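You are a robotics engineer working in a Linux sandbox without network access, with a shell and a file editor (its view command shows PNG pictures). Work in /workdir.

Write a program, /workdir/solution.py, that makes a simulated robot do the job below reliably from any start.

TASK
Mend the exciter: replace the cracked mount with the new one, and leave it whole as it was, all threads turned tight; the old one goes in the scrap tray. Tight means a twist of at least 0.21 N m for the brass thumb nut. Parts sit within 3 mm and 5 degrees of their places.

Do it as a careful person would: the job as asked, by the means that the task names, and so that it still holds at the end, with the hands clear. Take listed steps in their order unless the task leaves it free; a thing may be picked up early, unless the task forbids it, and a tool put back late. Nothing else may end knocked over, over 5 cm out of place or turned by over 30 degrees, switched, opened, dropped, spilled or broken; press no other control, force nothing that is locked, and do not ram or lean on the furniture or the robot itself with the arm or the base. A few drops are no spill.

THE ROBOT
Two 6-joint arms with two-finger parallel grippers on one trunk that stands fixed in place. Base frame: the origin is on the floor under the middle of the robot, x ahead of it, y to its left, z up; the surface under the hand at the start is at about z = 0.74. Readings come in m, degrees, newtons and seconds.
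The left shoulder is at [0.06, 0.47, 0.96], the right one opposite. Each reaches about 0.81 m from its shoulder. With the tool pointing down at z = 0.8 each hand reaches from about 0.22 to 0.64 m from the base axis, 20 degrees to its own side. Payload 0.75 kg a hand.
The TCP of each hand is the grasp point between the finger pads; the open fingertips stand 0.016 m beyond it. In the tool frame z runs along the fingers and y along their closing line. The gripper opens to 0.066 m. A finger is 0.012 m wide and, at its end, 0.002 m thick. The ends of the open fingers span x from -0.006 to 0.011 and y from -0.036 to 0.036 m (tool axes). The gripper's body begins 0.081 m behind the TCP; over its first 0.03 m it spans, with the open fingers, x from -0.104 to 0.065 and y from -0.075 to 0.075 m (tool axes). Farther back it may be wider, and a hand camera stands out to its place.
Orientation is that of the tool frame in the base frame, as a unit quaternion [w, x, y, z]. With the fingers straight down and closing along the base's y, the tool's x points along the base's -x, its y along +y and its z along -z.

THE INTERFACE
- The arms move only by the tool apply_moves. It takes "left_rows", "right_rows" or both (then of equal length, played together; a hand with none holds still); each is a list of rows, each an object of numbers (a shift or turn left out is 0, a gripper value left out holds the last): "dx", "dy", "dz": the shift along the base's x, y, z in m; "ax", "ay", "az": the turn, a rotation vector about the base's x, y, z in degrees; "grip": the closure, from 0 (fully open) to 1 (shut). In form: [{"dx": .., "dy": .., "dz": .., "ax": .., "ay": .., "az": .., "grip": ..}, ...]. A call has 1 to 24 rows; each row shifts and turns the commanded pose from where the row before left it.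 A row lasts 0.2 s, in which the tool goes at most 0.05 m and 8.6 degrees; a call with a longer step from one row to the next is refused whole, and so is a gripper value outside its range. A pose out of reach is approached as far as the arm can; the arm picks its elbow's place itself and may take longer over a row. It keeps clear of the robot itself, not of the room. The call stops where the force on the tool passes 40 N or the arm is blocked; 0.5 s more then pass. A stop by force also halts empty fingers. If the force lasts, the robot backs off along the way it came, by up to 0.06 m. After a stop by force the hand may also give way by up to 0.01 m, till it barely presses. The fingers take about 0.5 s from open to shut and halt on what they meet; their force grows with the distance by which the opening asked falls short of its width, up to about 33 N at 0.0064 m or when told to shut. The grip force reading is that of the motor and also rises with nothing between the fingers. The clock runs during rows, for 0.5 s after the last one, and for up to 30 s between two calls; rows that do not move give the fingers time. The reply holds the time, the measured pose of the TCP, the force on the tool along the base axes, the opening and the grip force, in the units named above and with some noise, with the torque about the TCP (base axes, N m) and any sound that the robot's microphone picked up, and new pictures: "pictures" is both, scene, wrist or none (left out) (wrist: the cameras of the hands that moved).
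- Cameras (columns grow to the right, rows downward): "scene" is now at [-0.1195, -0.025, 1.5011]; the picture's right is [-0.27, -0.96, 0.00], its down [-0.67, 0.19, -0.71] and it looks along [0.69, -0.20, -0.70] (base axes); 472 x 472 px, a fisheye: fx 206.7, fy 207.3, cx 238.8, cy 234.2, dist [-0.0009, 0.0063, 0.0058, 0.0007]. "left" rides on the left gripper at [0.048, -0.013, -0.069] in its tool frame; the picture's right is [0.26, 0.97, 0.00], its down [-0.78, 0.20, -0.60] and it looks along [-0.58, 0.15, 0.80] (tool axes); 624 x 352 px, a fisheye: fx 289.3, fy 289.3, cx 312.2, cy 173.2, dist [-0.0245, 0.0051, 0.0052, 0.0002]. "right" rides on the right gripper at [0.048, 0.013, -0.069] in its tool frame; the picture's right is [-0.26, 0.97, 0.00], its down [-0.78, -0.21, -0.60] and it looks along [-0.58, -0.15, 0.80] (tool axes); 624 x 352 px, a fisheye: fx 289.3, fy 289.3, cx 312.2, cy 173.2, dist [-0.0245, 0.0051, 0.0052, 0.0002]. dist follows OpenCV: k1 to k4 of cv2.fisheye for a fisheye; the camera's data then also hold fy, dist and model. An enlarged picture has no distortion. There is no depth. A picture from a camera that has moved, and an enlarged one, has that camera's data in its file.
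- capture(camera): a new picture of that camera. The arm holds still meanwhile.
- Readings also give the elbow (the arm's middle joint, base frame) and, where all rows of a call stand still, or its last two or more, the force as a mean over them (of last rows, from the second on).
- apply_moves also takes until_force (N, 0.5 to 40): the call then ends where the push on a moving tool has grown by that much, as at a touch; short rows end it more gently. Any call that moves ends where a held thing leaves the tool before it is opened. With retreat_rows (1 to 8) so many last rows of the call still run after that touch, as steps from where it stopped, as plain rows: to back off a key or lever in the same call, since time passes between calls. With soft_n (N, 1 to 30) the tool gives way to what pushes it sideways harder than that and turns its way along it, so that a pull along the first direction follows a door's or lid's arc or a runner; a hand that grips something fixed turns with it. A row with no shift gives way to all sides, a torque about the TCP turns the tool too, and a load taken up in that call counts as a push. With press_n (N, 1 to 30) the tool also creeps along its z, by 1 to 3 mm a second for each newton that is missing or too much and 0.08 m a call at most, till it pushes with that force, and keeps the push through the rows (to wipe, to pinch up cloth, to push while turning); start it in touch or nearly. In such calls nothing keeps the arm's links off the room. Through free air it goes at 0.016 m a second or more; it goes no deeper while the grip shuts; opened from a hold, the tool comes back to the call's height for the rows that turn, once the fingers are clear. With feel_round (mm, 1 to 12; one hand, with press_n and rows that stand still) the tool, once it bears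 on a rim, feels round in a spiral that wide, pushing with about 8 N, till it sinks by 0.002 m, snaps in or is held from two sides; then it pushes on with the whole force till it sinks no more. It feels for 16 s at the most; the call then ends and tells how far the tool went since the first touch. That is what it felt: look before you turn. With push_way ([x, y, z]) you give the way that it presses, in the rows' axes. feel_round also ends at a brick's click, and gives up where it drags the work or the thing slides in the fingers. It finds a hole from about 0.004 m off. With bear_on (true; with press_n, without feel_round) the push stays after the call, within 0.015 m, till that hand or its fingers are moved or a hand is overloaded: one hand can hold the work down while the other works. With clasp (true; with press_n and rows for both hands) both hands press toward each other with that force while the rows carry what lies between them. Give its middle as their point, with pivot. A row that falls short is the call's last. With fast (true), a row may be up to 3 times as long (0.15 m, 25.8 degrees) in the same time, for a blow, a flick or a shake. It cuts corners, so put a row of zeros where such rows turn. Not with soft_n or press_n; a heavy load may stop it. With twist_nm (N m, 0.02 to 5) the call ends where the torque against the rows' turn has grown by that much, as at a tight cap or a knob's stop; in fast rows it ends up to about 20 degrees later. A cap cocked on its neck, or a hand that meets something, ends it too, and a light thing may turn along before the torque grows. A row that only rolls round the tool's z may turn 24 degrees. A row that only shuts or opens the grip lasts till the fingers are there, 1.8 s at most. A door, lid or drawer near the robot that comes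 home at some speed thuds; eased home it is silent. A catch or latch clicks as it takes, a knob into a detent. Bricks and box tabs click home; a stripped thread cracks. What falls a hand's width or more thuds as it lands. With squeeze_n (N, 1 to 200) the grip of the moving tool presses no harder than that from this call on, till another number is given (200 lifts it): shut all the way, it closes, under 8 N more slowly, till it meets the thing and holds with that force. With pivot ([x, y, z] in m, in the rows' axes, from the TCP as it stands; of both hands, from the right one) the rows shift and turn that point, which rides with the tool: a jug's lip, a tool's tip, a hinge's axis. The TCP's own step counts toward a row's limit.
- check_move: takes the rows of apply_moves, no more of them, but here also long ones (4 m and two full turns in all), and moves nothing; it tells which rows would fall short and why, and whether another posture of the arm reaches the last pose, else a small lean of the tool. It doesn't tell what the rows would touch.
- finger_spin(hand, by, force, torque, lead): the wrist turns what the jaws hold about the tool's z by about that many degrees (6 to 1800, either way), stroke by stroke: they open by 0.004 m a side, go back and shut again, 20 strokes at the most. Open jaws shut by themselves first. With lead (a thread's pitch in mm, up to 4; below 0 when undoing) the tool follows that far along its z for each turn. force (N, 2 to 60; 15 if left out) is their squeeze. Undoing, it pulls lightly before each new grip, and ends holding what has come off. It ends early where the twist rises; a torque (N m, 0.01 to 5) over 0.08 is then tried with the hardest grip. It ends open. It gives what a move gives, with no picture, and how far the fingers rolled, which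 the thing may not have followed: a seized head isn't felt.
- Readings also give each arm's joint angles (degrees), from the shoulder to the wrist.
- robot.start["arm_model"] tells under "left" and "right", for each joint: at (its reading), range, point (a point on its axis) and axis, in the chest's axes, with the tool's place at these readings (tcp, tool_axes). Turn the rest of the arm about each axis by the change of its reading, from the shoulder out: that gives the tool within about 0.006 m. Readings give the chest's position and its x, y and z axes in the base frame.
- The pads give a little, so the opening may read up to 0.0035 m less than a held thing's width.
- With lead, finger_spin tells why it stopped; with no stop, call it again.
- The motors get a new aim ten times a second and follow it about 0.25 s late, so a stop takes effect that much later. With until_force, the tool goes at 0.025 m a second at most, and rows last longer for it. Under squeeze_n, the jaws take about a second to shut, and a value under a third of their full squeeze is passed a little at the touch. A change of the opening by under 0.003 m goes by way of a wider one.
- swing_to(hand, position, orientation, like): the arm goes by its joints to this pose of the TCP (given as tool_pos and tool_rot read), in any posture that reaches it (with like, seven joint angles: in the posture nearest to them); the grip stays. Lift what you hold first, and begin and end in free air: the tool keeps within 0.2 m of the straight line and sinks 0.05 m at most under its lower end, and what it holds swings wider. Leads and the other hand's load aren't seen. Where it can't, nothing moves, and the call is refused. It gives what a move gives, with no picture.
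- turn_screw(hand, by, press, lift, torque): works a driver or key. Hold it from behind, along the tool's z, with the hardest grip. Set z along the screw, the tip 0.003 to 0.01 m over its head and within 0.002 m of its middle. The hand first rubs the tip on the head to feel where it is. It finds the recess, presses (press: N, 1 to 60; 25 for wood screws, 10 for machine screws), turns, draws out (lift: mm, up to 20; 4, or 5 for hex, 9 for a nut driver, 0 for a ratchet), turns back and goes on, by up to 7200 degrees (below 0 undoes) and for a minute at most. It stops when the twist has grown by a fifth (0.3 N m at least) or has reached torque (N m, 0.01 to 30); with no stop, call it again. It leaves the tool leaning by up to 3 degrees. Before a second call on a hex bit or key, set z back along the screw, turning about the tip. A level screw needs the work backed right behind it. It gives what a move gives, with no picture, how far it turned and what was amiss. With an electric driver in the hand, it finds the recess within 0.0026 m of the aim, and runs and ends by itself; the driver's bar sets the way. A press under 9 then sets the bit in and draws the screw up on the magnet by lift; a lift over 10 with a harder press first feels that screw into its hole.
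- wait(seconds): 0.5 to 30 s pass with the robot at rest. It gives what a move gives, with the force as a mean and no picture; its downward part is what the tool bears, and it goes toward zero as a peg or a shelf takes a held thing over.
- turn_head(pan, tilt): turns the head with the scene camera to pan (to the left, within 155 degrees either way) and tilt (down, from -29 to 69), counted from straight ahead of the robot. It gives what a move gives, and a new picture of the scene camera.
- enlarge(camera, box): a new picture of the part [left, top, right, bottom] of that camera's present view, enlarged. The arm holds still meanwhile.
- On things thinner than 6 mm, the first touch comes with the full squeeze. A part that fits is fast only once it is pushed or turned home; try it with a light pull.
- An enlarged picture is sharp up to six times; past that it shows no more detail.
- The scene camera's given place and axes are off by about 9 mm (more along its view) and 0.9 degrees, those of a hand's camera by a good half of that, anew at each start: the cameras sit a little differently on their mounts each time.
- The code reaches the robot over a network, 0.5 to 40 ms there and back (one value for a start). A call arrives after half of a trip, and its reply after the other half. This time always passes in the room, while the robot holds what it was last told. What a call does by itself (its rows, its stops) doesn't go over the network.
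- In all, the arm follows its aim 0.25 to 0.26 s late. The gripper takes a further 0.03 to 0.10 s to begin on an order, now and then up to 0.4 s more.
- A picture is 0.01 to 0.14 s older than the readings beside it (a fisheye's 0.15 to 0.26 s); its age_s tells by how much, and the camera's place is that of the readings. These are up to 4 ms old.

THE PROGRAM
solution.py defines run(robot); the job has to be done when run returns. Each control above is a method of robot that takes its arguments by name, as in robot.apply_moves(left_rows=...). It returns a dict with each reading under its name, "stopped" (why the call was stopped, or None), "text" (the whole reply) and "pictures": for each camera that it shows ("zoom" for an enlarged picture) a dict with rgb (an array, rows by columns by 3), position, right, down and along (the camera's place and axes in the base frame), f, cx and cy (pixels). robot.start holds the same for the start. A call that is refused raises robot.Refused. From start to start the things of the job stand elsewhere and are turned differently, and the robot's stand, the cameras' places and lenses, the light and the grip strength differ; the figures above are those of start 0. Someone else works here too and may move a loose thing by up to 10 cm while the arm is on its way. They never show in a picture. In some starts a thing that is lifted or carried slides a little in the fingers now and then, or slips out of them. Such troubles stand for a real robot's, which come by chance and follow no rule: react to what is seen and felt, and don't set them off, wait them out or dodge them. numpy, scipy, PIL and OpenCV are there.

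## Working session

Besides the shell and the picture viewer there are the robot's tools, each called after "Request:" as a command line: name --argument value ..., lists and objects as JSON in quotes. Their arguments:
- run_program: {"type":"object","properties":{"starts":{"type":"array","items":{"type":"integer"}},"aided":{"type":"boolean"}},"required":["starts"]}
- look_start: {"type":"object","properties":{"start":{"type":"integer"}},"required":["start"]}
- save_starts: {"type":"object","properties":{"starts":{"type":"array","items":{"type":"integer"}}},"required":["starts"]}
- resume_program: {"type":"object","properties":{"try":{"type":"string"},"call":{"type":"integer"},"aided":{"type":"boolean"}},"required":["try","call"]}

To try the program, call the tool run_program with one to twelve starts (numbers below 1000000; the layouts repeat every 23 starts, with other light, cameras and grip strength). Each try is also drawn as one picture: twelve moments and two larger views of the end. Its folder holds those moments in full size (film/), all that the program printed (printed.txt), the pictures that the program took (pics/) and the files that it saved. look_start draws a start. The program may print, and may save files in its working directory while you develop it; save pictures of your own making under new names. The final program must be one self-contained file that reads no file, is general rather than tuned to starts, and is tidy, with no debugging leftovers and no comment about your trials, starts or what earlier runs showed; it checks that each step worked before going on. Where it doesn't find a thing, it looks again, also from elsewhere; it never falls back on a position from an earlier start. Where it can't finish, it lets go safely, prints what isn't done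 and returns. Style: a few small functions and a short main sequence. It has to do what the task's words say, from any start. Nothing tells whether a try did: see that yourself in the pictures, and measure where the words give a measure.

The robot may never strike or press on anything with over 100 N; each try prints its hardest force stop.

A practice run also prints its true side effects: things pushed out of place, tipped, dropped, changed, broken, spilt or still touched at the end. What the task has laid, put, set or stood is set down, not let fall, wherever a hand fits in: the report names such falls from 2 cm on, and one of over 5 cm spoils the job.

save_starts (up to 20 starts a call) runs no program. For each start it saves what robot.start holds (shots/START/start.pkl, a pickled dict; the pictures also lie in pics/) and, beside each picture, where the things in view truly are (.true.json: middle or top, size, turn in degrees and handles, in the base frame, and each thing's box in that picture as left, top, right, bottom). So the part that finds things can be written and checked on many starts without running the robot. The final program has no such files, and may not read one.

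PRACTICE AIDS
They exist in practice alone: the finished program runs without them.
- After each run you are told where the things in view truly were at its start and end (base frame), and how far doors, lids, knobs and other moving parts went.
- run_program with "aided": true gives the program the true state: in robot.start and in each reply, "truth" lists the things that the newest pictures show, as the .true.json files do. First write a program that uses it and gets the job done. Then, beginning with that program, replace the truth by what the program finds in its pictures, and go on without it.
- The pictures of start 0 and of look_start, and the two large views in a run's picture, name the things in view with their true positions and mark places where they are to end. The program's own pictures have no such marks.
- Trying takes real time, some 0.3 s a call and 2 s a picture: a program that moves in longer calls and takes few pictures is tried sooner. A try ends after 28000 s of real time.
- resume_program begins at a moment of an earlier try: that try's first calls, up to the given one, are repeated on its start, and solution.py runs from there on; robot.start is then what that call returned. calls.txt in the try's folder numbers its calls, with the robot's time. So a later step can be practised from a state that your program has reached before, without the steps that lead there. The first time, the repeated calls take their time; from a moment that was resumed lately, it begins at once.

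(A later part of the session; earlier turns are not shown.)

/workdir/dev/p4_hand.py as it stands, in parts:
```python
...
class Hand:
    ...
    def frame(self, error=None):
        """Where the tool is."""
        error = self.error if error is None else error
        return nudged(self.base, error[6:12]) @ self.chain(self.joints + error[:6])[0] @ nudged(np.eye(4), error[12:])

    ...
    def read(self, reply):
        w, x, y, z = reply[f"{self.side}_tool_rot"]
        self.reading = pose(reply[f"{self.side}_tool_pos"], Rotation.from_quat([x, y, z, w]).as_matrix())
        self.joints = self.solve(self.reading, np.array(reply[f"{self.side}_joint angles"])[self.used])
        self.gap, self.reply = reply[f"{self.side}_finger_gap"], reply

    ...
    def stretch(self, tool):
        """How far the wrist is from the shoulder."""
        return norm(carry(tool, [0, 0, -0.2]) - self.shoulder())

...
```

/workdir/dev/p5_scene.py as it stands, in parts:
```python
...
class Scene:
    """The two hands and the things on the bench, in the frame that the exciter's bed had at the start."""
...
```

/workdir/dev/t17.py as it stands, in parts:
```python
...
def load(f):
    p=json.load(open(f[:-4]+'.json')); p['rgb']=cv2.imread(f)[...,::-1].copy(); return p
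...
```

```bash
cd /workdir/dev; cat p7_work.py
```

```text
# ---------------------------------------------------------------- carrying

FIRM, GENTLE = 200, 9


def reach_for(scene, hand, part, goal):
    """Lower the open fingers round a part, to the pose that goal() gives once it has been seen from close by."""
    hand.grip(WIDTH[part.kind] + ROOM, squeeze_n=FIRM)
    above = 0.038 if part.kind == "platform" else 0.018 if tilt_of(part.frame()) < 45 else 0.032
    scene.travel(hand, raised(goal(), above) @ pose((0, 0, -0.03)))
    scene.watch(hand, part.on or part)
    hand.move(raised(goal(), above))
    scene.watch(hand, part.on or part)
    hand.settle(goal(), 0.002, 1)
    hand.move(goal(), pace=0.008)
    hand.settle(goal(), 0.0012, 0.002)
    st(hand, 'at')  # DBG


def grips(hand, part):
    return -0.008 < hand.gap - WIDTH[part.kind] < 0.003


def squeeze_for(scene, part):
    """A small part binds on its stud unless the fingers let it find its own way."""
    return GENTLE if part.kind in ROUND and scene.stud_under(part) is not None else FIRM


def take(scene, part, end):
    """Pick a part up so that it can be put at a frame. Gives the plan for that."""
    way = plan(scene, part, part.frame(), end)
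    note('PLAN', part.name, end[:3, 3] * 1e3, way.cost, way.hand and way.hand.side, *way[2:])  # DBG
    if way.cost > 500:
        raise Trouble(f"the {part.name} is out of reach")
    hand = scene.use(way.hand)
    reach_for(scene, hand, part, lambda: hold_at(hand, part, grip_point(part, part.frame()), way.take, way.lean))
    hand.play([0, hand.order, hand.order], squeeze_n=squeeze_for(scene, part))
    st(hand, 'shut')  # DBG
    if not grips(hand, part):
        raise scene.lose(part)
    part.set(part.frame(), hand)
    hand.load = LOAD.copy() if part.kind == "platform" else None
    hand.move(raised(hand.frame(), CLEAR - part.frame()[2, 3]), pace=0.012)
    hand.play([hand.order], squeeze_n=FIRM)
    st(hand, 'lifted')  # DBG
    scene.watch(hand, part)
    if part.frame()[2, 3] < STUD_TOP + 0.004:
        raise Trouble(f"the {part.name} does not come up")
    return way


def holding(part, frame, heading):
    """The tool's pose that holds a part at a frame.

    A round part is turned to suit the hand's heading, and is left aslant where the hand cannot lean far enough.
    """
    tool = inv(part.place)
    if part.kind == "platform":
        return frame @ tool
    upright = pose(axes=turn([0, 0, 90 - heading_of(tool[:3, 1])]))
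    lean = heading_of((upright @ tool)[[2, 0], 2] * [-1, 1])
    aslant = pose(axes=turn([0, 0, heading]) @ turn([0, lean - np.clip(lean, *LEANS), 0])) @ upright
    return landed(part, aslant, frame[:3, 3]) @ tool


def let_go(hand, part):
    hand.load = None
    hand.relax()
    hand.grip(WIDTH[part.kind] + ROOM, squeeze_n=FIRM)
    hand.move(raised(hand.frame(), 0.045 if part.kind == "platform" else 0.035), pace=0.01)


def put(scene, part, place, heading):
    """Set the part in the hand down at a place on the board or in the tray."""
    hand = part.on
    if place.on:
        scene.travel(hand, raised(holding(part, place.frame(), heading), 0.06))
        scene.watch(hand, place.on, part)
        hand.move(raised(holding(part, place.frame(), heading), 0.02))
    else:
        scene.travel(hand, raised(holding(part, place.frame(), heading), 0.02))
    scene.watch(hand, part)
    hand.move(raised(holding(part, place.frame(), heading), -0.004), pace=0.006, touching=True)
    st(hand, 'down'); note('  part', offset(part.frame(), place.frame())[:3] * 1e3, tilt_of(part.frame()))  # DBG
    if part.corners(part.frame())[:, 2].min() > place.frame()[2, 3] + 0.008:
        raise Trouble(f"the {part.name} does not come down")
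    aslant = tilt_of(part.frame()) > 12
    part.set(levelled(part.frame(), place.frame()[2, 3]), None)
    let_go(hand, part)
    view = scene.look(hand, part)
    shot(scene, view, 'put')  # DBG
    if aslant or not scene.locate(view, part):
        scene.lose(part, view)
        scene.find(part)


def shift(scene, part, place):
    put(scene, part, place, take(scene, part, place.frame()).put)


def stand_up(scene, part, onward):
    """Put a part on its foot, if it is not; from its head that takes two goes."""
    for _ in range(6):
        if tilt_of(part.frame()) < 8:
            return
        shift(scene, part, parking(scene, part, onward))
    raise Trouble(f"the {part.name} does not stand up")


def bring(scene, part, end):
    """Where no hand can carry a part to a frame in one go, take it halfway first."""
    for _ in range(2):
        stand_up(scene, part, end)
        if plan(scene, part, part.frame(), end).cost < 25:
            return
        shift(scene, part, parking(scene, part, end))


def over_stud(scene, y, height=STUD_TOP):
    return scene.bed.frame() @ pose((0, y, height))


def take_off(scene, part, y):
    """Lay a part of the exciter aside on the board, leaving room there for the platform."""
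    if part.kind == "nut" and part.on is scene.bed:
        unscrew(scene, part)
    kept = [parking(scene, scene.platform, over_stud(scene, 0))] if part is not scene.platform else []
    shift(scene, part, parking(scene, part, over_stud(scene, y), kept))
    stand_up(scene, part, over_stud(scene, y))


def in_tray(scene, part):
    middle = part.corners(inv(scene.tray.frame()) @ part.frame()).mean(0)
    return (np.abs(middle) < [0.04, 0.05, 0.03]).all()


def scrap(scene):
    part, place = scene.cracked, Part("place", pose((0, 0, 0.004)), scene.tray)
    if tilt_of(part.frame()) < 8 or not in_tray(scene, part):
        bring(scene, part, place.frame())
        shift(scene, part, place)
    if not in_tray(scene, part):
        raise Trouble(f"the {part.name} is not in the tray")


def off_stud(scene, part, y, height):
    """How far a part is from a height on the stud at y."""
    where(scene, part.on, part, y)  # DBG
    return (inv(over_stud(scene, y, height)) @ part.frame())[:3, 3]


def slip_on(scene, part, y, heading):
    """Get the part in the hand over the tip of the stud.

    The platform hides the studs, so look from aside first. The hand sinks toward its shoulder, so aim a little beyond.
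    """
    hand = part.on
    aim = turn([0, 0, hand.bearing(scene.on_bed([0, y, 0]))]) @ [0.0012, 0, 0]

    def goal(above):
        return pose(aim) @ holding(part, over_stud(scene, y, STUD_TOP + above), heading)

    aside = 0.5 * offset(hand.frame(), goal(0.022)) * (part.kind == "platform") * [1, 1, 0, 1, 1, 1]
    for _ in range(8):
        scene.travel(hand, nudged(goal(0.022), aside))
        scene.watch(hand, scene.bed, part)
        if aside.any():
            hand.move(goal(0.022))
        hand.move(goal(0.006))
        scene.watch(hand, scene.bed, part)
        hand.settle(goal(0.004), 0.0008, 0.003)
        off_stud(scene, part, y, STUD_TOP)  # DBG
        hand.feel(goal(0), part.kind == "platform")
        scene.watch(hand, scene.bed, part)
        miss = off_stud(scene, part, y, STUD_TOP)
        if miss[2] < -0.0025 and norm(miss[:2]) < 0.0045:
            return
        aim = (aim - 0.6 * miss * [1, 1, 0]).clip(-0.002, 0.002)
    raise Trouble(f"the {part.name} does not go on")


def slide_down(scene, part, y, heading, height):
    """Lower the part in the hand along the stud to a height. Where it catches, feel for the way on."""
    hand = part.on
    hand.play([hand.order], squeeze_n=squeeze_for(scene, part))
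    for _ in range(5):
        hand.move(holding(part, over_stud(scene, y, height - 0.004), heading), pace=0.006, touching=True)
        scene.watch(hand, scene.bed, part)
        left = off_stud(scene, part, y, height)[2]
        if left < 0.004:
            return
        hand.feel(holding(part, over_stud(scene, y, height + left), heading), part.kind == "platform")
    raise Trouble(f"the {part.name} does not go down")


def put_on(scene, part, y):
    """Put a part on the stud at y, or the platform on both."""
    seat = SEATS[part.kind] + THREAD * (part.kind == "nut")
    bring(scene, part, over_stud(scene, y))
    way = take(scene, part, over_stud(scene, y))
    slip_on(scene, part, y, way.put)
    for height in (UNDER_THREAD, seat) if part is scene.platform else (seat,):
        slide_down(scene, part, y, way.put, height)
    part.place, part.on = pose((0, y, seat)), scene.bed
    let_go(way.hand, part)
    if abs(gauge(scene, way.hand, part) - seat) > 0.003:
        raise scene.lose(part)
    if part.kind != "nut":
        part.place = pose((0, y, seat))


def put_on_spare(scene):
    put_on(scene, scene.spare, list(STUDS.values())[scene.mounts.index(scene.cracked)])


def gauge(scene, hand, part):
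    """Measure how high a part sits on its stud."""
    view, y = scene.look(hand, part, pushed=True), scene.stud_under(part)
    scene.locate(view, scene.bed, FLAT, part)
    if not scene.locate(view, part, UPRIGHT) or part.place[2, 3] < SEATS[part.kind] - 0.004:
        shot(scene, view, 'lost')  # DBG
        raise scene.lose(part, view)
    part.place = pose((0, y, part.place[2, 3]))
    note('  GAUGE', part.name, (part.place[2, 3] - SEATS[part.kind]) * 1e3); shot(scene, view, 'gauge')  # DBG
    return part.place[2, 3]


# ---------------------------------------------------------------- the thumb nuts

THREAD = 0.007
SEATING, TIGHT, AMPLE = 0.12, 0.26, 0.33


def nut_pose(scene, hand, nut, swing=0):
    """The hand on a nut, leaning no more than its reach asks."""
    point = over_stud(scene, scene.stud_under(nut), (SEATS["nut"] + nut.place[2, 3]) / 2 + 0.007)[:3, 3]
    low, bearing = point * [1, 1, 0] + [0, 0, 0.07], hand.bearing(point)
    lean = next((lean for lean in range(35) if hand.stretch(tool_at(low, bearing, lean)) < 0.56 + lean / 1500), 35)
    return tool_at(point, bearing + swing, lean) @ pose((0.001, 0, 0))


def reach_nut(scene, nut):
    hand = scene.use(scene.nearest(nut.frame()[:3, 3]))
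    reach_for(scene, hand, nut, lambda: nut_pose(scene, hand, nut))
    return hand


def wind(hand, goal):
    """Open the fingers and roll them round to a pose."""
    if not hand.synced:
        hand.grip(0.04)
        hand.sync()
    hand.play([0.04, hand.rolled(angles(inv(hand.frame()) @ goal)[2])])


def stroke(hand, goal, degrees, squeeze, pace=22, **stop):
    """Grip a nut and turn it, by pace degrees in a row. False if the turn was cut short."""
    start = goal @ pose(axes=turn([0, 0, -degrees / 2]))
    wind(hand, start)
    hand.settle(start, 0.002, 0.0025)
    turns = np.linspace(0, degrees, int(abs(degrees) / pace) + 2)[1:]
    done = hand.play([0, *map(hand.rolled, turns)], squeeze_n=squeeze, **stop)
    st(hand, '  stroke'); truth(hand)  # DBG
    return done


def spin(scene, hand, nut, way, **options):
    """Run a nut a turn and a half along its thread with a light grip, down or up. False if it has got nowhere."""
    last, goal = nut.place[2, 3], nut_pose(scene, hand, nut)
    span = 100 if tilt_of(goal) > 164 else 72
    free = all(stroke(hand, goal, way * span, 11, **options) for _ in range(round(500 / span)))
    wind(hand, goal)
    return (last - gauge(scene, hand, nut)) * way > 0.0005 and free


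def unscrew(scene, nut):
    hand = reach_nut(scene, nut)
    stroke(hand, nut_pose(scene, hand, nut), -50, FIRM, pace=8)
    for _ in range(14):
        near_end = nut.place[2, 3] > SEATS["nut"] + THREAD - 0.001
        if not spin(scene, hand, nut, -1) and near_end:
            return
    raise Trouble(f"the {nut.name} does not come undone")


def nip(scene, hand, nut):
    """Turn a nut on step by step with the hardest grip, the hand swinging round the stud. Gives the greatest twist.

    The fingers slip over the nut's corners, so the swing is long enough to meet a flat.
    """
    start, twist = nut_pose(scene, hand, nut, 20), 0
    wind(hand, start)
    hand.move(start)
    hand.settle(start, 0.0012, 0.002)
    hand.play([0, hand.order, hand.order], squeeze_n=FIRM)
    st(hand, '  gripped'); truth(hand)  # DBG
    for swing in range(15, -21, -5):
        if twist < AMPLE and grips(hand, nut):
            hand.move(nut_pose(scene, hand, nut, swing), pace=0.008, touching=True)
            twist = max(twist, -hand.reading[:3, 2] @ hand.reply[f"{hand.side}_ft_torque"])
            st(hand, '  nipped %.2f' % (-hand.reading[:3, 2] @ hand.reply[f"{hand.side}_ft_torque"])); truth(hand)  # DBG
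    note('NIP', twist)  # DBG
    hand.grip(WIDTH["nut"] + ROOM)
    return twist


def screw_on(scene, nut, y):
    """Put a nut on, run it down, slowly at the end, and nip it up until the twist is ample, or is twice enough."""
    if scene.stud_under(nut) != y:
        put_on(scene, nut, y)
    hand, twist = reach_nut(scene, nut), 0
    for _ in range(20):
        careful = dict(pace=8, twist_nm=SEATING) if nut.place[2, 3] < SEATS["nut"] + 0.003 else {}
        if spin(scene, hand, nut, 1, **careful) or nut.place[2, 3] > SEATS["nut"] + 0.0015:
            continue
        twist, before = nip(scene, hand, nut), twist
        if twist > AMPLE or min(twist, before) > TIGHT:
            let_go(hand, nut)
            gauge(scene, hand, nut)
            print(f"The {nut.name} is tight: {twist:.2f} N m.")
            return
    raise Trouble(f"the {nut.name} does not get tight")


# ---------------------------------------------------------------- the job

def set_aside(scene, hand, part):
    """Put what a hand holds on the board, once it is known where the other things are."""
    hand.play([hand.order], squeeze_n=squeeze_for(scene, part))
    with suppress(Trouble):
        for other in [other for other in scene.missing if other is not part]:
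            scene.find(other)
    place = parking(scene, part, part.frame())
    put(scene, part, place, plan(scene, part, part.frame(), place.frame()).put)


def nearly_seated(scene, part):
    return scene.stud_under(part) is not None and part.frame()[2, 3] < SEATS[part.kind] + 0.012


def release(scene):
    """Set down what is held, let go of all else and lift the hands."""
    for hand in scene.hands:
        part = scene.held(hand)
        if part and grips(hand, part) and not nearly_seated(scene, part):
            set_aside(scene, hand, part)
        elif part:
            part.set(part.frame(), None)
            scene.lose(part)
            hand.load = None
        if hand.frame()[2, 3] < CLEAR + 0.04:
            hand.grip(min(max(hand.gap + 0.01, 0.04), OPEN))
            hand.sync()
            hand.move(raised(hand.frame(), CLEAR + 0.05 - hand.frame()[2, 3]))


def give_up(scene):
    """Empty the hands, if need be by lowering what they hold on the spot, and take them away."""
    with suppress(Exception):
        release(scene)
    for hand in filter(scene.held, scene.hands):
        part = scene.held(hand)
        fall = part.frame()[2, 3] - scene.ground(part.frame()[None, :3, 3], part)[0, 2]
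        with suppress(Exception):
            hand.sync()
            hand.move(raised(hand.frame(), -fall), pace=0.008, touching=True)
        with suppress(Exception):
            part.set(part.frame(), None)
            let_go(hand, part)
    with suppress(Exception):
        scene.clear()


def attempt(scene, words, step, *things):
    """Do a step; where it fails, let go, seek what has been lost and try again."""
    for again in range(10):
        try:
            if again:
                release(scene)
                for part in list(scene.missing):
                    scene.find(part)
            return step(scene, *things)
        except (Trouble, scene.robot.Refused) as error:
            print(f"Could not {words}: {error}.")
            note('TROUBLE', step.__name__, str(error))  # DBG
    raise Trouble(f"trying to {words} fails again and again")


def steps(scene):
    """The job, step by step: what each one is, its function and what it works on."""
    stacks = list(zip(STUDS.values(), scene.nuts, scene.bushes))
    job = [("find the exciter", Scene.find_exciter)]
    job += [(f"find the {part.name}", Scene.find, part) for part in (scene.tray, scene.spare)]
    job += [(f"take off the {part.name}", take_off, part, y) for y, *stack in stacks[::-1] for part in stack]
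    job += [("take off the platform", take_off, scene.platform, 0),
            ("find the cracked mount", Scene.find_cracked),
            ("put the cracked mount in the tray", scrap),
            ("put on the new mount", put_on_spare),
            ("put on the platform", put_on, scene.platform, 0)]
    for y, nut, bush in stacks:
        job += [(f"put on the {bush.name}", put_on, bush, y), (f"screw on the {nut.name}", screw_on, nut, y)]
    return job + [("take the hands away", Scene.clear)]


def run(robot):
    scene = Scene(robot)
    job = steps(scene)
    try:
        while job:
            attempt(scene, *job[0])
            job.pop(0)
        print("The exciter is mended and the cracked mount is in the tray.")
    except Exception as error:
        give_up(scene)
        print(f"Stopped: {error}. Not done: {'; '.join(map(first, job))}.")
```

```bash
cd /workdir/dev; cat dbg.py faults.py; cat ../runs/039_start127/printed.txt | head -30; ls ../runs/039_start127
```

```text
import pickle, os, time
np.set_printoptions(precision=4, suppress=True, linewidth=170)
MM = np.array([1e3, 1e3, 1e3, 1, 1, 1])
def fmt(a):
    if isinstance(a, np.ndarray): return '['+' '.join('%.1f' % x for x in a.ravel())+']'
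    return '%.2f' % a if isinstance(a, float) else str(a)
_out = open('notes.txt', 'w', buffering=1)
def note(*a): _out.write(' '.join(map(fmt, a))+'\n')
class Log:
    def __init__(s, robot): s.r = robot; s.log = []; s.start = robot.start; s.Refused = robot.Refused
    def __getattr__(s, name):
        if name.startswith('__'): raise AttributeError(name)
        def f(**kw):
            out = getattr(s.r, name)(**kw)
            rec = {k: v for k, v in out.items() if k != 'pictures'}
            rec['pictures'] = {c: {a: b for a, b in p.items() if a != 'rgb'} for c, p in (out.get('pictures') or {}).items()}
            s.log.append((name, kw, rec))
            return out
        return f
    def save(s): pickle.dump(s.log, open('log.pkl', 'wb'))
def extra(o): return [l[:110] for l in o['text'].split('\n') if not l.startswith(('left', 'right', 'chest', 'head', 'clock', 'stops so far'))]
def st(h, tag=''):
    o = h.reply; note(tag, h.side[0], 'tip', carry(h.frame(), TIP)*1e3, 'z', h.frame()[:2, 2]*57.3, 'F', np.array(o[h.side+'_contact_force']), 'Tz', o[h.side+'_ft_torque'][2], 'gap', h.gap*1e3, o[h.side+'_gripper_force'], 'q6 %.1f t %.1f' % (h.joints[5], o['clock']), extra(o) or '')
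def truth(hand):
    T = hand.reply.get('truth') or []
    bed = [t for t in T if t['name'] == 'exciter bed']; nut = sorted([t for t in T if t['name'] == 'brass thumb nut'], key=lambda t: norm(np.array(t['centre']) - carry(hand.reading, TIP)))
    if bed and nut: note('     TRUE bed', np.array(bed[0]['centre'][:2]) * 1e3, bed[0]['yaw'], 'nut', nut[0]['centre'][2] * 1e3, (nut[0]['yaw'] - bed[0]['yaw']) % 360)
def where(scene, hand, part, y):
    local = inv(scene.bed.frame()) @ part.frame(); o = hand.reply
    line = ('  WHERE', (local[:3, 3] - [0, y, STUD_TOP])*1e3, local[:2, 2]*57.3, heading_of(local[:2, 0]), 'F', np.array(o[hand.side+'_contact_force']), 'gap', hand.gap*1e3, o['clock'])
    if o['clock'] != where.last: note(*line)
    where.last = o['clock']
where.last = 0
def shot(scene, v, tag):
    shot.n += 1; im = v.rgb[..., ::-1].copy(); note('  shot', shot.n)
    P, _ = v.contour([p.thing() for p in scene.parts], v.screens, spacing=5.0)
    for u in v.project(carry(inv(v.pose), P)): cv2.circle(im, tuple(int(x) for x in u*16), 10, (0, 0, 255), -1, cv2.LINE_AA, 4)
    cv2.imwrite(f's{shot.n:03}_{tag}.jpg', im, [cv2.IMWRITE_JPEG_QUALITY, 92])
shot.n = 0
def named(scene): return {p.name: p for p in scene.parts + [scene.tray, scene.spare]} | {h.side: h for h in scene.hands}
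def dump(scene, k, result):
    N = named(scene); key = lambda o: next((n for n in N if N[n] is o), None)
    pickle.dump(dict(hands=[{a: b for a, b in h.__dict__.items() if a != 'robot'} | {'reply': {a: b for a, b in h.reply.items() if a != 'pictures'}} for h in scene.hands], parts={n: (p.place, key(p.on)) for n, p in N.items() if isinstance(p, Part)},
                     known=[p.name for p in scene.parts], head=scene.head, wide=scene.wide.__dict__ | {'lab': 0, 'slopes': 0, 'field': 0}, k=k, result=key(result)), open(f'ck{k:02}.ck', 'wb'))
    note('CHECKPOINT', k, 'calls', len(scene.robot.log), 't', scene.robot.log[-1][2].get('clock'))
def undump(scene, D):
    N = named(scene)
    for h, d in zip(scene.hands, D['hands']): h.__dict__.update(d); h.read(scene.robot.start) if 'left_tool_pos' in scene.robot.start else 0
    for n, (place, on) in D['parts'].items(): N[n].place, N[n].on = place, N.get(on)
    scene.parts = [N[n] for n in D['known']]; scene.head = D['head']; scene.wide = View.__new__(View); scene.wide.__dict__.update(D['wide'])
    return N.get(D['result'])
final_run = run
def run(robot):
    import traceback
    if os.getcwd().endswith('start118'):
        real = put
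        def bad(scene, part, *a):
            if part.kind == 'bush': raise Trouble('test')
            return real(scene, part, *a)
        globals()['put'] = bad
        return final_run(robot)
    r = Log(robot); D = None; words = 'start'
    if RESUME: D = pickle.load(open(RESUME, 'rb')); r.start = dict(pickle.load(open('/workdir/shots/0/start.pkl', 'rb')), **robot.start)
    scene = Scene(r); k = 0
    try:
        if D: undump(scene, D); scene.cracked = scene.mounts[0]
        if 'experiment' in globals(): words = 'experiment'; experiment(scene)
        for k, (words, *step) in enumerate(steps(scene), 1):
            if D and k <= globals().get('DONE', D['k']): continue
            if k > STOP: break
            note('STEP', k, words); attempt(scene, words, *step); dump(scene, k, None)
        print('all done')
    except Exception as e:
        print('FAILED', words, traceback.format_exc()[-250:]); note(traceback.format_exc())
    finally:
        r.save()
START = int(os.getcwd().split('start')[-1])
FAULTS = {
 186: ['shut:mount', 'tray', 'nip'],            # layout 2
 130: ['lifted:left mount', 'believe:platform'],  # 15
 119: ['shut:platform', 'slide:platform', 'spin'],  # 4
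 116: ['lifted:platform', 'slide:bush', 'right'],   # 1
 115: ['right', 'slip_on:nut'],  # 0
 127: ['right', 'tray', 'slip_on:platform'],  # 12
 120: ['bed', 'shut:nut'],  # 5
 122: ['bed12', 'slip_on:mount'],  # 7
}.get(START, [])
def fire(key, part=None):
    for f in FAULTS:
        a, _, b = f.partition(':')
        if a == key and (not b or part.name.endswith(b)):
            FAULTS.remove(f); note('FAULT', f); print('FAULT', f); return True
def wrap(name, before=None, after=None):
    real = globals()[name]
    def f(*a, **k):
        if before: before(*a)
        out = real(*a, **k)
        if after: after(*a)
        return out
    f.__name__ = name; globals()[name] = f
def boom(key, part=None):
    if fire(key, part): raise Trouble('injected')
_move = Hand.move
def move(self, goal, pace=0.025, touching=False):
    part = SCENE[0].held(self) if SCENE else None
    if part and pace == 0.012: boom('shut', part)
    _move(self, goal, pace, touching)
    if part and pace == 0.012: boom('lifted', part)
Hand.move = move; SCENE = []
def experiment(scene): SCENE.append(scene)
def _put(scene, part, place, heading):
    if place.on is scene.tray and fire('tray'): scene.tray.place = pose((0.05, -0.04, 0)) @ scene.tray.place
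wrap('put', _put)
def _put_on(scene, part, y):
    if fire('believe', part): part.place = nudged(part.place, np.array([-0.03, 0.06 * np.sign(part.place[1, 3]), 0, 0, 0, 20]))
    if part is scene.platform and fire('bed12'): scene.bed.place = nudged(scene.bed.place, np.array([0.02, 0.02, 0, 0, 0, 5]))
wrap('put_on', _put_on)
def _take_off(scene, part, y):
    if part.name == 'left nut' and fire('bed'): scene.bed.place = nudged(scene.bed.place, np.array([0.04, 0.05, 0, 0, 0, 10]))
wrap('take_off', _take_off)
wrap('nip', None, lambda *a: boom('nip'))
wrap('spin', None, lambda *a: boom('spin'))
wrap('slip_on', None, lambda scene, part, *a: boom('slip_on', part))
wrap('slide_down', None, lambda scene, part, y, heading, height: height != UNDER_THREAD and boom('slide', part))
def _scrap(scene):
    if fire('right'): scene.cracked = scene.mounts[1]
wrap('scrap', _scrap)
Could not find the exciter: a pose is out of the right arm's reach.
Could not find the exciter: a pose is out of the right arm's reach.
Could not find the exciter: a pose is out of the right arm's reach.
Could not find the exciter: a pose is out of the right arm's reach.
Could not find the exciter: a pose is out of the right arm's reach.
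Could not find the exciter: a pose is out of the right arm's reach.
Could not find the exciter: a pose is out of the right arm's reach.
Could not find the exciter: a pose is out of the right arm's reach.
Could not find the exciter: a pose is out of the right arm's reach.
Could not find the exciter: a pose is out of the right arm's reach.
FAILED find the exciter p(scene, k, None)
                            ~~~~~~~^^^^^^^^^^^^^^^^^^^^^
  File "solution.py", line 1374, in attempt
    raise Trouble(f"trying to {words} fails again and again")
<run_path>.Trouble: trying to find the exciter fails again and again

calls.txt
film
film.png
log.pkl
notes.txt
pics
printed.txt
solution.py
```

Request:
save_starts --starts '[127]'

```text
shots/127: start.pkl, pics/000_scene.true.json, pics/000_right.true.json, pics/000_left.true.json
```

```bash
cd /workdir; ls shots; cat runs/039_start127/notes.txt | head -30; cat runs/039_start127/calls.txt; cat dev/t16.py
```

```text
0
1
10
11
12
127
13
14
15
16
17
18
19
2
23
24
25
3
33
35
4
46
47
5
6
7
8
9
STEP 1 find the exciter
   mv l S short [-0.0 0.0 1.2 -0.0 -0.4 -0.0] ways [0.0 -1.0] dq [-0.0 -6.9] q3 77 sag [-1.7 -0.4 -0.1] fr [1.4 0.4 0.3] miss [-0.9 0.9 -6.0 1.3 1.5 -0.0] 
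   mv l - short [0.3 1.0 0.4 -0.5 -0.3 0.3] ways [-1.0 1.0] dq [-22.8 42.5] q3 119 sag [-1.5 -0.3 -0.2] fr [1.4 0.4 0.3] miss [0.2 0.4 -6.5 0.8 1.0 -0.0] 
TROUBLE find_exciter a pose is out of the right arm's reach
TROUBLE find_exciter a pose is out of the right arm's reach
TROUBLE find_exciter a pose is out of the right arm's reach
TROUBLE find_exciter a pose is out of the right arm's reach
TROUBLE find_exciter a pose is out of the right arm's reach
TROUBLE find_exciter a pose is out of the right arm's reach
TROUBLE find_exciter a pose is out of the right arm's reach
TROUBLE find_exciter a pose is out of the right arm's reach
TROUBLE find_exciter a pose is out of the right arm's reach
TROUBLE find_exciter a pose is out of the right arm's reach
Traceback (most recent call last):
  File "solution.py", line 1476, in run
    note('STEP', k, words); attempt(scene, words, *step); dump(scene, k, None)
                            ~~~~~~~^^^^^^^^^^^^^^^^^^^^^
  File "solution.py", line 1374, in attempt
    raise Trouble(f"trying to {words} fails again and again")
<run_path>.Trouble: trying to find the exciter fails again and again

1 2.2 s apply_moves
2 5.4 s apply_moves
# offline dry run of the planner over the known layouts
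import json, pickle, sys, glob
for f in sorted(glob.glob('p[0-9]_*.py')): exec(open(f).read())
def note(*a): pass
class R: pass
def world(s):
    r=R(); r.start=pickle.load(open(f'/workdir/shots/{s}/start.pkl','rb'))
    T=json.load(open(f'/workdir/shots/{s}/pics/000_scene.true.json'))['things']
    bed=[t for t in T if t['name']=='exciter bed'][0]
    W=pose([*bed['centre'][:2],0.752],turn([0,0,bed['yaw']+90]))
    sc=Scene(r)
    for h in sc.hands: h.base=inv(W)
    m=max([t for t in T if t['name']=='mount'],key=lambda t:norm(np.subtract(t['centre'],bed['centre'])))
    sc.spare.set(pose(carry(inv(W),m['centre'])*[1,1,0]),None); sc.tray.set(pose((-.025,-.245,0)),None); sc.parts+=[sc.spare,sc.tray]
    return sc,bed
def d(p): return '%d,%d%s'%(*(p.place[:2,3]*1e3).round(), '^' if p.place[2,3]>.01 else '')
def c(sc,p,end): w=plan(sc,p,p.frame(),end); return '%d%s%d'%(w.cost,w.hand.side[0],w.lean)+(' s%.0f,%.0f'%tuple(1e3*w.hand.stretch(hold_at(w.hand,p,grip_point(p,f),h,w.lean)) for f,h in ((p.frame(),w.take),(end,w.put))) if p.kind=='platform' else '') if w.hand else 'X'
for s in map(int,sys.argv[1:]):
    sc,bed=world(s); line=f'{s:2} {bed["centre"][:2]} {bed["yaw"]:.0f}'
    st=list(zip(STUDS.values(),sc.nuts,sc.bushes))
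    for y,n,b in st[::-1]:
        for p in (n,b):
            kept=[parking(sc,sc.platform,over_stud(sc,0))]; pl=parking(sc,p,over_stud(sc,y),kept); line+=f' |{d(pl)} {c(sc,p,pl.place)}'; p.set(pl.place,None)
    p=sc.platform; pl=parking(sc,p,over_stud(sc,0)); line+=f' |P {d(pl)} {c(sc,p,pl.place)}'; p.set(pl.place,None); line+='/'+c(sc,p,over_stud(sc,0))
    for p,end in ((sc.mounts[0],sc.tray.frame()@pose((0,0,.004))),(sc.spare,over_stud(sc,.078))):
        line+=' |M'
        if plan(sc,p,p.frame(),end).cost>=25:
            pl=parking(sc,p,end); line+=f' {d(pl)} {c(sc,p,pl.place)}'; p.set(pl.place,None)
        line+=' '+c(sc,p,end); p.set(end,None)
    print(line,flush=True)
```

```bash
cd /workdir/dev; cat > t18.py <<'EOF'
import json, pickle, sys, glob, os
for f in sorted(glob.glob('p[0-9]_*.py')): exec(open(f).read())
np.set_printoptions(precision=3, suppress=True, linewidth=170)
def note(*a): pass
class R: pass
for s in sorted(map(int, os.listdir('/workdir/shots'))):
    r=R(); r.start=pickle.load(open(f'/workdir/shots/{s}/start.pkl','rb'))
    sc=Scene(r)
    print(s, *[(h.side[0], h.reading[:3,3], h.joints.round(0), round(h.stretch(h.frame()),3)) for h in sc.hands])
    if s==127:
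        print({k:v for k,v in r.start.items() if k not in('pictures','arm_model','text')}); print(r.start['arm_model'])
EOF
python t18.py
```

```text
0 ('l', array([0.34 , 0.101, 1.046]), array([53., 22., 62.,  0., 96., 53.]), np.float64(0.547)) ('r', array([ 0.362, -0.209,  1.037]), array([41.,  8., 84.,  0., 88., 41.]), np.float64(0.487))
1 ('l', array([0.301, 0.187, 1.093]), array([50.,  3., 80.,  0., 98., 49.]), np.float64(0.5)) ('r', array([ 0.328, -0.132,  1.034]), array([52., 15., 75.,  0., 91., 51.]), np.float64(0.513))
2 ('l', array([0.324, 0.145, 1.021]), array([51., 12., 82., -0., 87., 51.]), np.float64(0.495)) ('r', array([ 0.303, -0.183,  1.096]), array([50.,  4., 78.,  0., 98., 50.]), np.float64(0.506))
3 ('l', array([0.326, 0.138, 1.054]), array([51., 14., 73.,  0., 94., 51.]), np.float64(0.519)) ('r', array([ 0.342, -0.7  ,  1.044]), array([-39.,   2.,  90.,  -0.,  90., -39.]), np.float64(0.468))
4 ('l', array([0.323, 0.146, 1.064]), array([51., 12., 74.,  0., 95., 51.]), np.float64(0.518)) ('r', array([ 0.266, -0.115,  1.082]), array([60., 11., 72.,  0., 98., 60.]), np.float64(0.523))
5 ('l', array([0.378, 0.178, 0.996]), array([43., 15., 82.,  0., 83., 42.]), np.float64(0.493)) ('r', array([ 0.329, -0.131,  1.06 ]), array([52., 15., 70.,  0., 95., 52.]), np.float64(0.528))
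6 ('l', array([0.311, 0.17 , 1.055]), array([50.,  7., 83., -0., 91., 50.]), np.float64(0.492)) ('r', array([ 0.264, -0.119,  1.081]), array([60., 10., 74.,  0., 97., 60.]), np.float64(0.519))
7 ('l', array([0.281, 0.073, 1.063]), array([61., 20., 61.,  0., 99., 61.]), np.float64(0.549)) ('r', array([ 0.314, -0.164,  1.101]), array([ 50.,   9.,  71.,   0., 101.,  50.]), np.float64(0.526))
8 ('l', array([0.352, 0.225, 1.032]), array([40.,  5., 89.,  0., 87., 40.]), np.float64(0.47)) ('r', array([ 0.322, -0.147,  1.044]), array([51., 12., 78.,  0., 91., 51.]), np.float64(0.506))
9 ('l', array([0.285, 0.054, 1.045]), array([62., 24., 59.,  0., 98., 61.]), np.float64(0.554)) ('r', array([ 0.339, -0.245,  1.043]), array([39.,  0., 93., -0., 87., 39.]), np.float64(0.458))
10 ('l', array([0.354, 0.334, 1.093]), array([25., -6., 91.,  0., 96., 25.]), np.float64(0.466)) ('r', array([ 0.386, -0.627,  0.981]), array([-26.,   4., 101.,  -0.,  78., -26.]), np.float64(0.431))
11 ('l', array([0.324, 0.144, 1.063]), array([51., 12., 73.,  0., 95., 51.]), np.float64(0.519)) ('r', array([ 0.328, -0.133,  1.052]), array([51., 15., 72.,  0., 94., 51.]), np.float64(0.522))
12 ('l', array([0.355, 0.299, 1.081]), array([30., -3., 90., -0., 94., 30.]), np.float64(0.47)) ('r', array([ 0.352, -0.038,  0.994]), array([56., 36., 48., -0., 96., 56.]), np.float64(0.574))
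13 ('l', array([0.329, 0.131, 0.996]), array([52., 15., 82.,  0., 83., 52.]), np.float64(0.495)) ('r', array([ 0.337, -0.108,  1.036]), array([53., 20., 67.,  0., 93., 53.]), np.float64(0.535))
14 ('l', array([0.348, 0.067, 0.995]), array([54., 29., 61.,  0., 91., 54.]), np.float64(0.551)) ('r', array([ 0.318, -0.156,  1.039]), array([51., 10., 82.,  0., 89., 50.]), np.float64(0.495))
15 ('l', array([0.33 , 0.127, 0.996]), array([52., 16., 81.,  0., 84., 52.]), np.float64(0.498)) ('r', array([ 0.277, -0.084,  1.067]), array([61., 18., 65.,  0., 98., 61.]), np.float64(0.541))
16 ('l', array([0.312, 0.168, 1.06 ]), array([50.,  7., 81.,  0., 92., 50.]), np.float64(0.496)) ('r', array([ 0.336, -0.112,  1.042]), array([52., 19., 67., -0., 94., 52.]), np.float64(0.535))
17 ('l', array([0.32 , 0.152, 1.061]), array([51., 11., 76., -0., 94., 51.]), np.float64(0.511)) ('r', array([ 0.33 , -0.128,  1.053]), array([52., 16., 71.,  0., 94., 52.]), np.float64(0.526))
18 ('l', array([0.322, 0.149, 1.029]), array([51., 11., 81.,  0., 88., 51.]), np.float64(0.496)) ('r', array([ 0.342, -0.09 ,  1.025]), array([53., 24., 63., -0., 94., 53.]), np.float64(0.545))
19 ('l', array([0.301, 0.187, 1.097]), array([50.,  3., 79.,  0., 99., 50.]), np.float64(0.503)) ('r', array([ 0.338, -0.105,  0.996]), array([53., 21., 74., -0., 86., 53.]), np.float64(0.517))
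23 ('l', array([0.342, 0.092, 0.995]), array([53., 24., 70., -0., 88., 53.]), np.float64(0.529)) ('r', array([ 0.305, -0.18 ,  1.097]), array([50.,  5., 77.,  0., 99., 50.]), np.float64(0.509))
24 ('l', array([0.316, 0.16 , 1.034]), array([50.,  9., 84., -0., 88., 50.]), np.float64(0.489)) ('r', array([ 0.338, -0.104,  0.996]), array([53., 21., 74., -0., 86., 53.]), np.float64(0.518))
25 ('l', array([0.381, 0.173, 0.996]), array([43., 16., 80., -0., 84., 43.]), np.float64(0.499)) ('r', array([ 0.358, -0.215,  1.056]), array([40.,  7., 82.,  0., 92., 40.]), np.float64(0.493))
33 ('l', array([0.408, 0.406, 1.08 ]), array([11., -1., 87., -0., 94., 10.]), np.float64(0.478)) ('r', array([ 0.289, -0.026,  1.042]), array([ 63.,  32.,  47.,   0., 102.,  63.]), np.float64(0.576))
35 ('l', array([0.282, 0.215, 1.122]), array([ 49.,  -3.,  81.,   0., 102.,  49.]), np.float64(0.497)) ('r', array([ 0.285, -0.052,  1.04 ]), array([62., 25., 59.,  0., 97., 62.]), np.float64(0.553))
46 ('l', array([0.337, 0.107, 0.995]), array([53., 20., 74.,  0., 86., 53.]), np.float64(0.516)) ('r', array([ 0.348, -0.232,  1.091]), array([40.,  3., 80.,  0., 97., 39.]), np.float64(0.5))
47 ('l', array([0.325, 0.143, 1.064]), array([51., 13., 73.,  0., 95., 51.]), np.float64(0.521)) ('r', array([ 0.269, -0.109,  1.08 ]), array([60., 12., 70.,  0., 98., 60.]), np.float64(0.528))
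127 ('l', array([0.345, 0.237, 1.085]), array([39.,  2., 82.,  0., 96., 39.]), np.float64(0.493)) ('r', array([ 0.353, -0.023,  1.023]), array([ 57.,  44.,  29.,  -0., 108.,  57.]), np.float64(0.599))
{'stopped': None, 'clock': 0.0, 'left_tool_pos': [0.345, 0.2369, 1.0848], 'left_tool_rot': [-0.004, 0.001, 1.0, 0.003], 'left_contact_force': [0.0, -0.5, 0.4], 'left_ft_torque': [-0.01, -0.02, 0.0], 'left_finger_gap': 0.066, 'left_gripper_force': 0.1, 'left_joint angles': [39.3, 2.3, 0.0, 82.5, 0.1, 95.8, 39.1], 'left_elbow': [0.1141, 0.4232, 1.2553], 'right_tool_pos': [0.3533, -0.023, 1.0234], 'right_tool_rot': [-0.004, -0.001, 1.0, -0.007], 'right_contact_force': [-0.4, -2.1, -0.8], 'right_ft_torque': [0.05, -0.04, -0.02], 'right_finger_gap': 0.0661, 'right_gripper_force': 0.0, 'right_joint angles': [56.7, 44.2, 0.0, 28.5, 0.0, 108.3, 56.6], 'right_elbow': [0.2002, -0.2591, 1.1342], 'chest position': [-0.0, 0.0001, 0.9599], 'chest axes': [[1.0, 0.0, 0.0], [0.0, 1.0, 0.0], [0.0, 0.0, 1.0]], 'head pan, tilt': [18.3, 51.0]}
{'left': {'at': [39.27, 2.31, 0.0, 82.51, 0.06, 95.81, 39.12], 'range': [[-175.0, 175.0], [-104.0, 70.0], [0.0, 0.0], [2.0, 178.0], [-175.0, 175.0], [-105.0, 126.0], [-175.0, 175.0]], 'point': [[0.06, 0.47, -0.048], [0.06, 0.47, 0.0], [0.06, 0.47, 0.0], [0.1154, 0.4247, 0.2974], [0.2696, 0.2986, 0.3154], [0.3467, 0.2356, 0.3245], [0.3458, 0.2362, 0.2197]], 'axis': [[0.0, 0.0, -1.0], [0.6329, 0.7742, 0.0], [0.0, 0.0, 0.0], [0.6329, 0.7742, 0.0], [-0.771, 0.6303, -0.0904], [0.633, 0.7741, -0.0011], [0.0091, -0.0061, 0.9999]], 'slides': [False, False, False, False, False, False, False], 'tcp': [0.345, 0.2368, 0.1247], 'tool_axes': [[-1.0, 0.0019, 0.0083], [0.0019, 1.0, 0.0061], [-0.0083, 0.0061, -0.9999]]}, 'right': {'at': [56.72, 44.18, 0.0, 28.48, 0.03, 108.3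, 56.59], 'range': [[-175.0, 175.0], [-104.0, 70.0], [0.0, 0.0], [2.0, 178.0], [-175.0, 175.0], [-105.0, 126.0], [-175.0, 175.0]], 'point': [[0.06, -0.47, -0.0481], [0.06, -0.47, 0.0], [0.06, -0.47, 0.0], [0.1982, -0.2595, 0.1736], [0.3029, -0.0999, 0.2332], [0.3553, -0.0201, 0.263], [0.3543, -0.0215, 0.1583]], 'axis': [[0.0, 0.0, 1.0], [-0.836, 0.5487, 0.0], [0.0, 0.0, 0.0], [-0.836, 0.5487, 0.0], [0.5238, 0.798, 0.298], [-0.8361, 0.5486, 0.0005], [-0.0097, -0.0138, -0.9999]], 'slides': [False, False, False, False, False, False, False], 'tcp': [0.3534, -0.0229, 0.0633], 'tool_axes': [[-1.0, -0.0015, 0.0089], [-0.0017, 0.9999, -0.0138], [-0.0089, -0.0138, -0.9999]]}}
```

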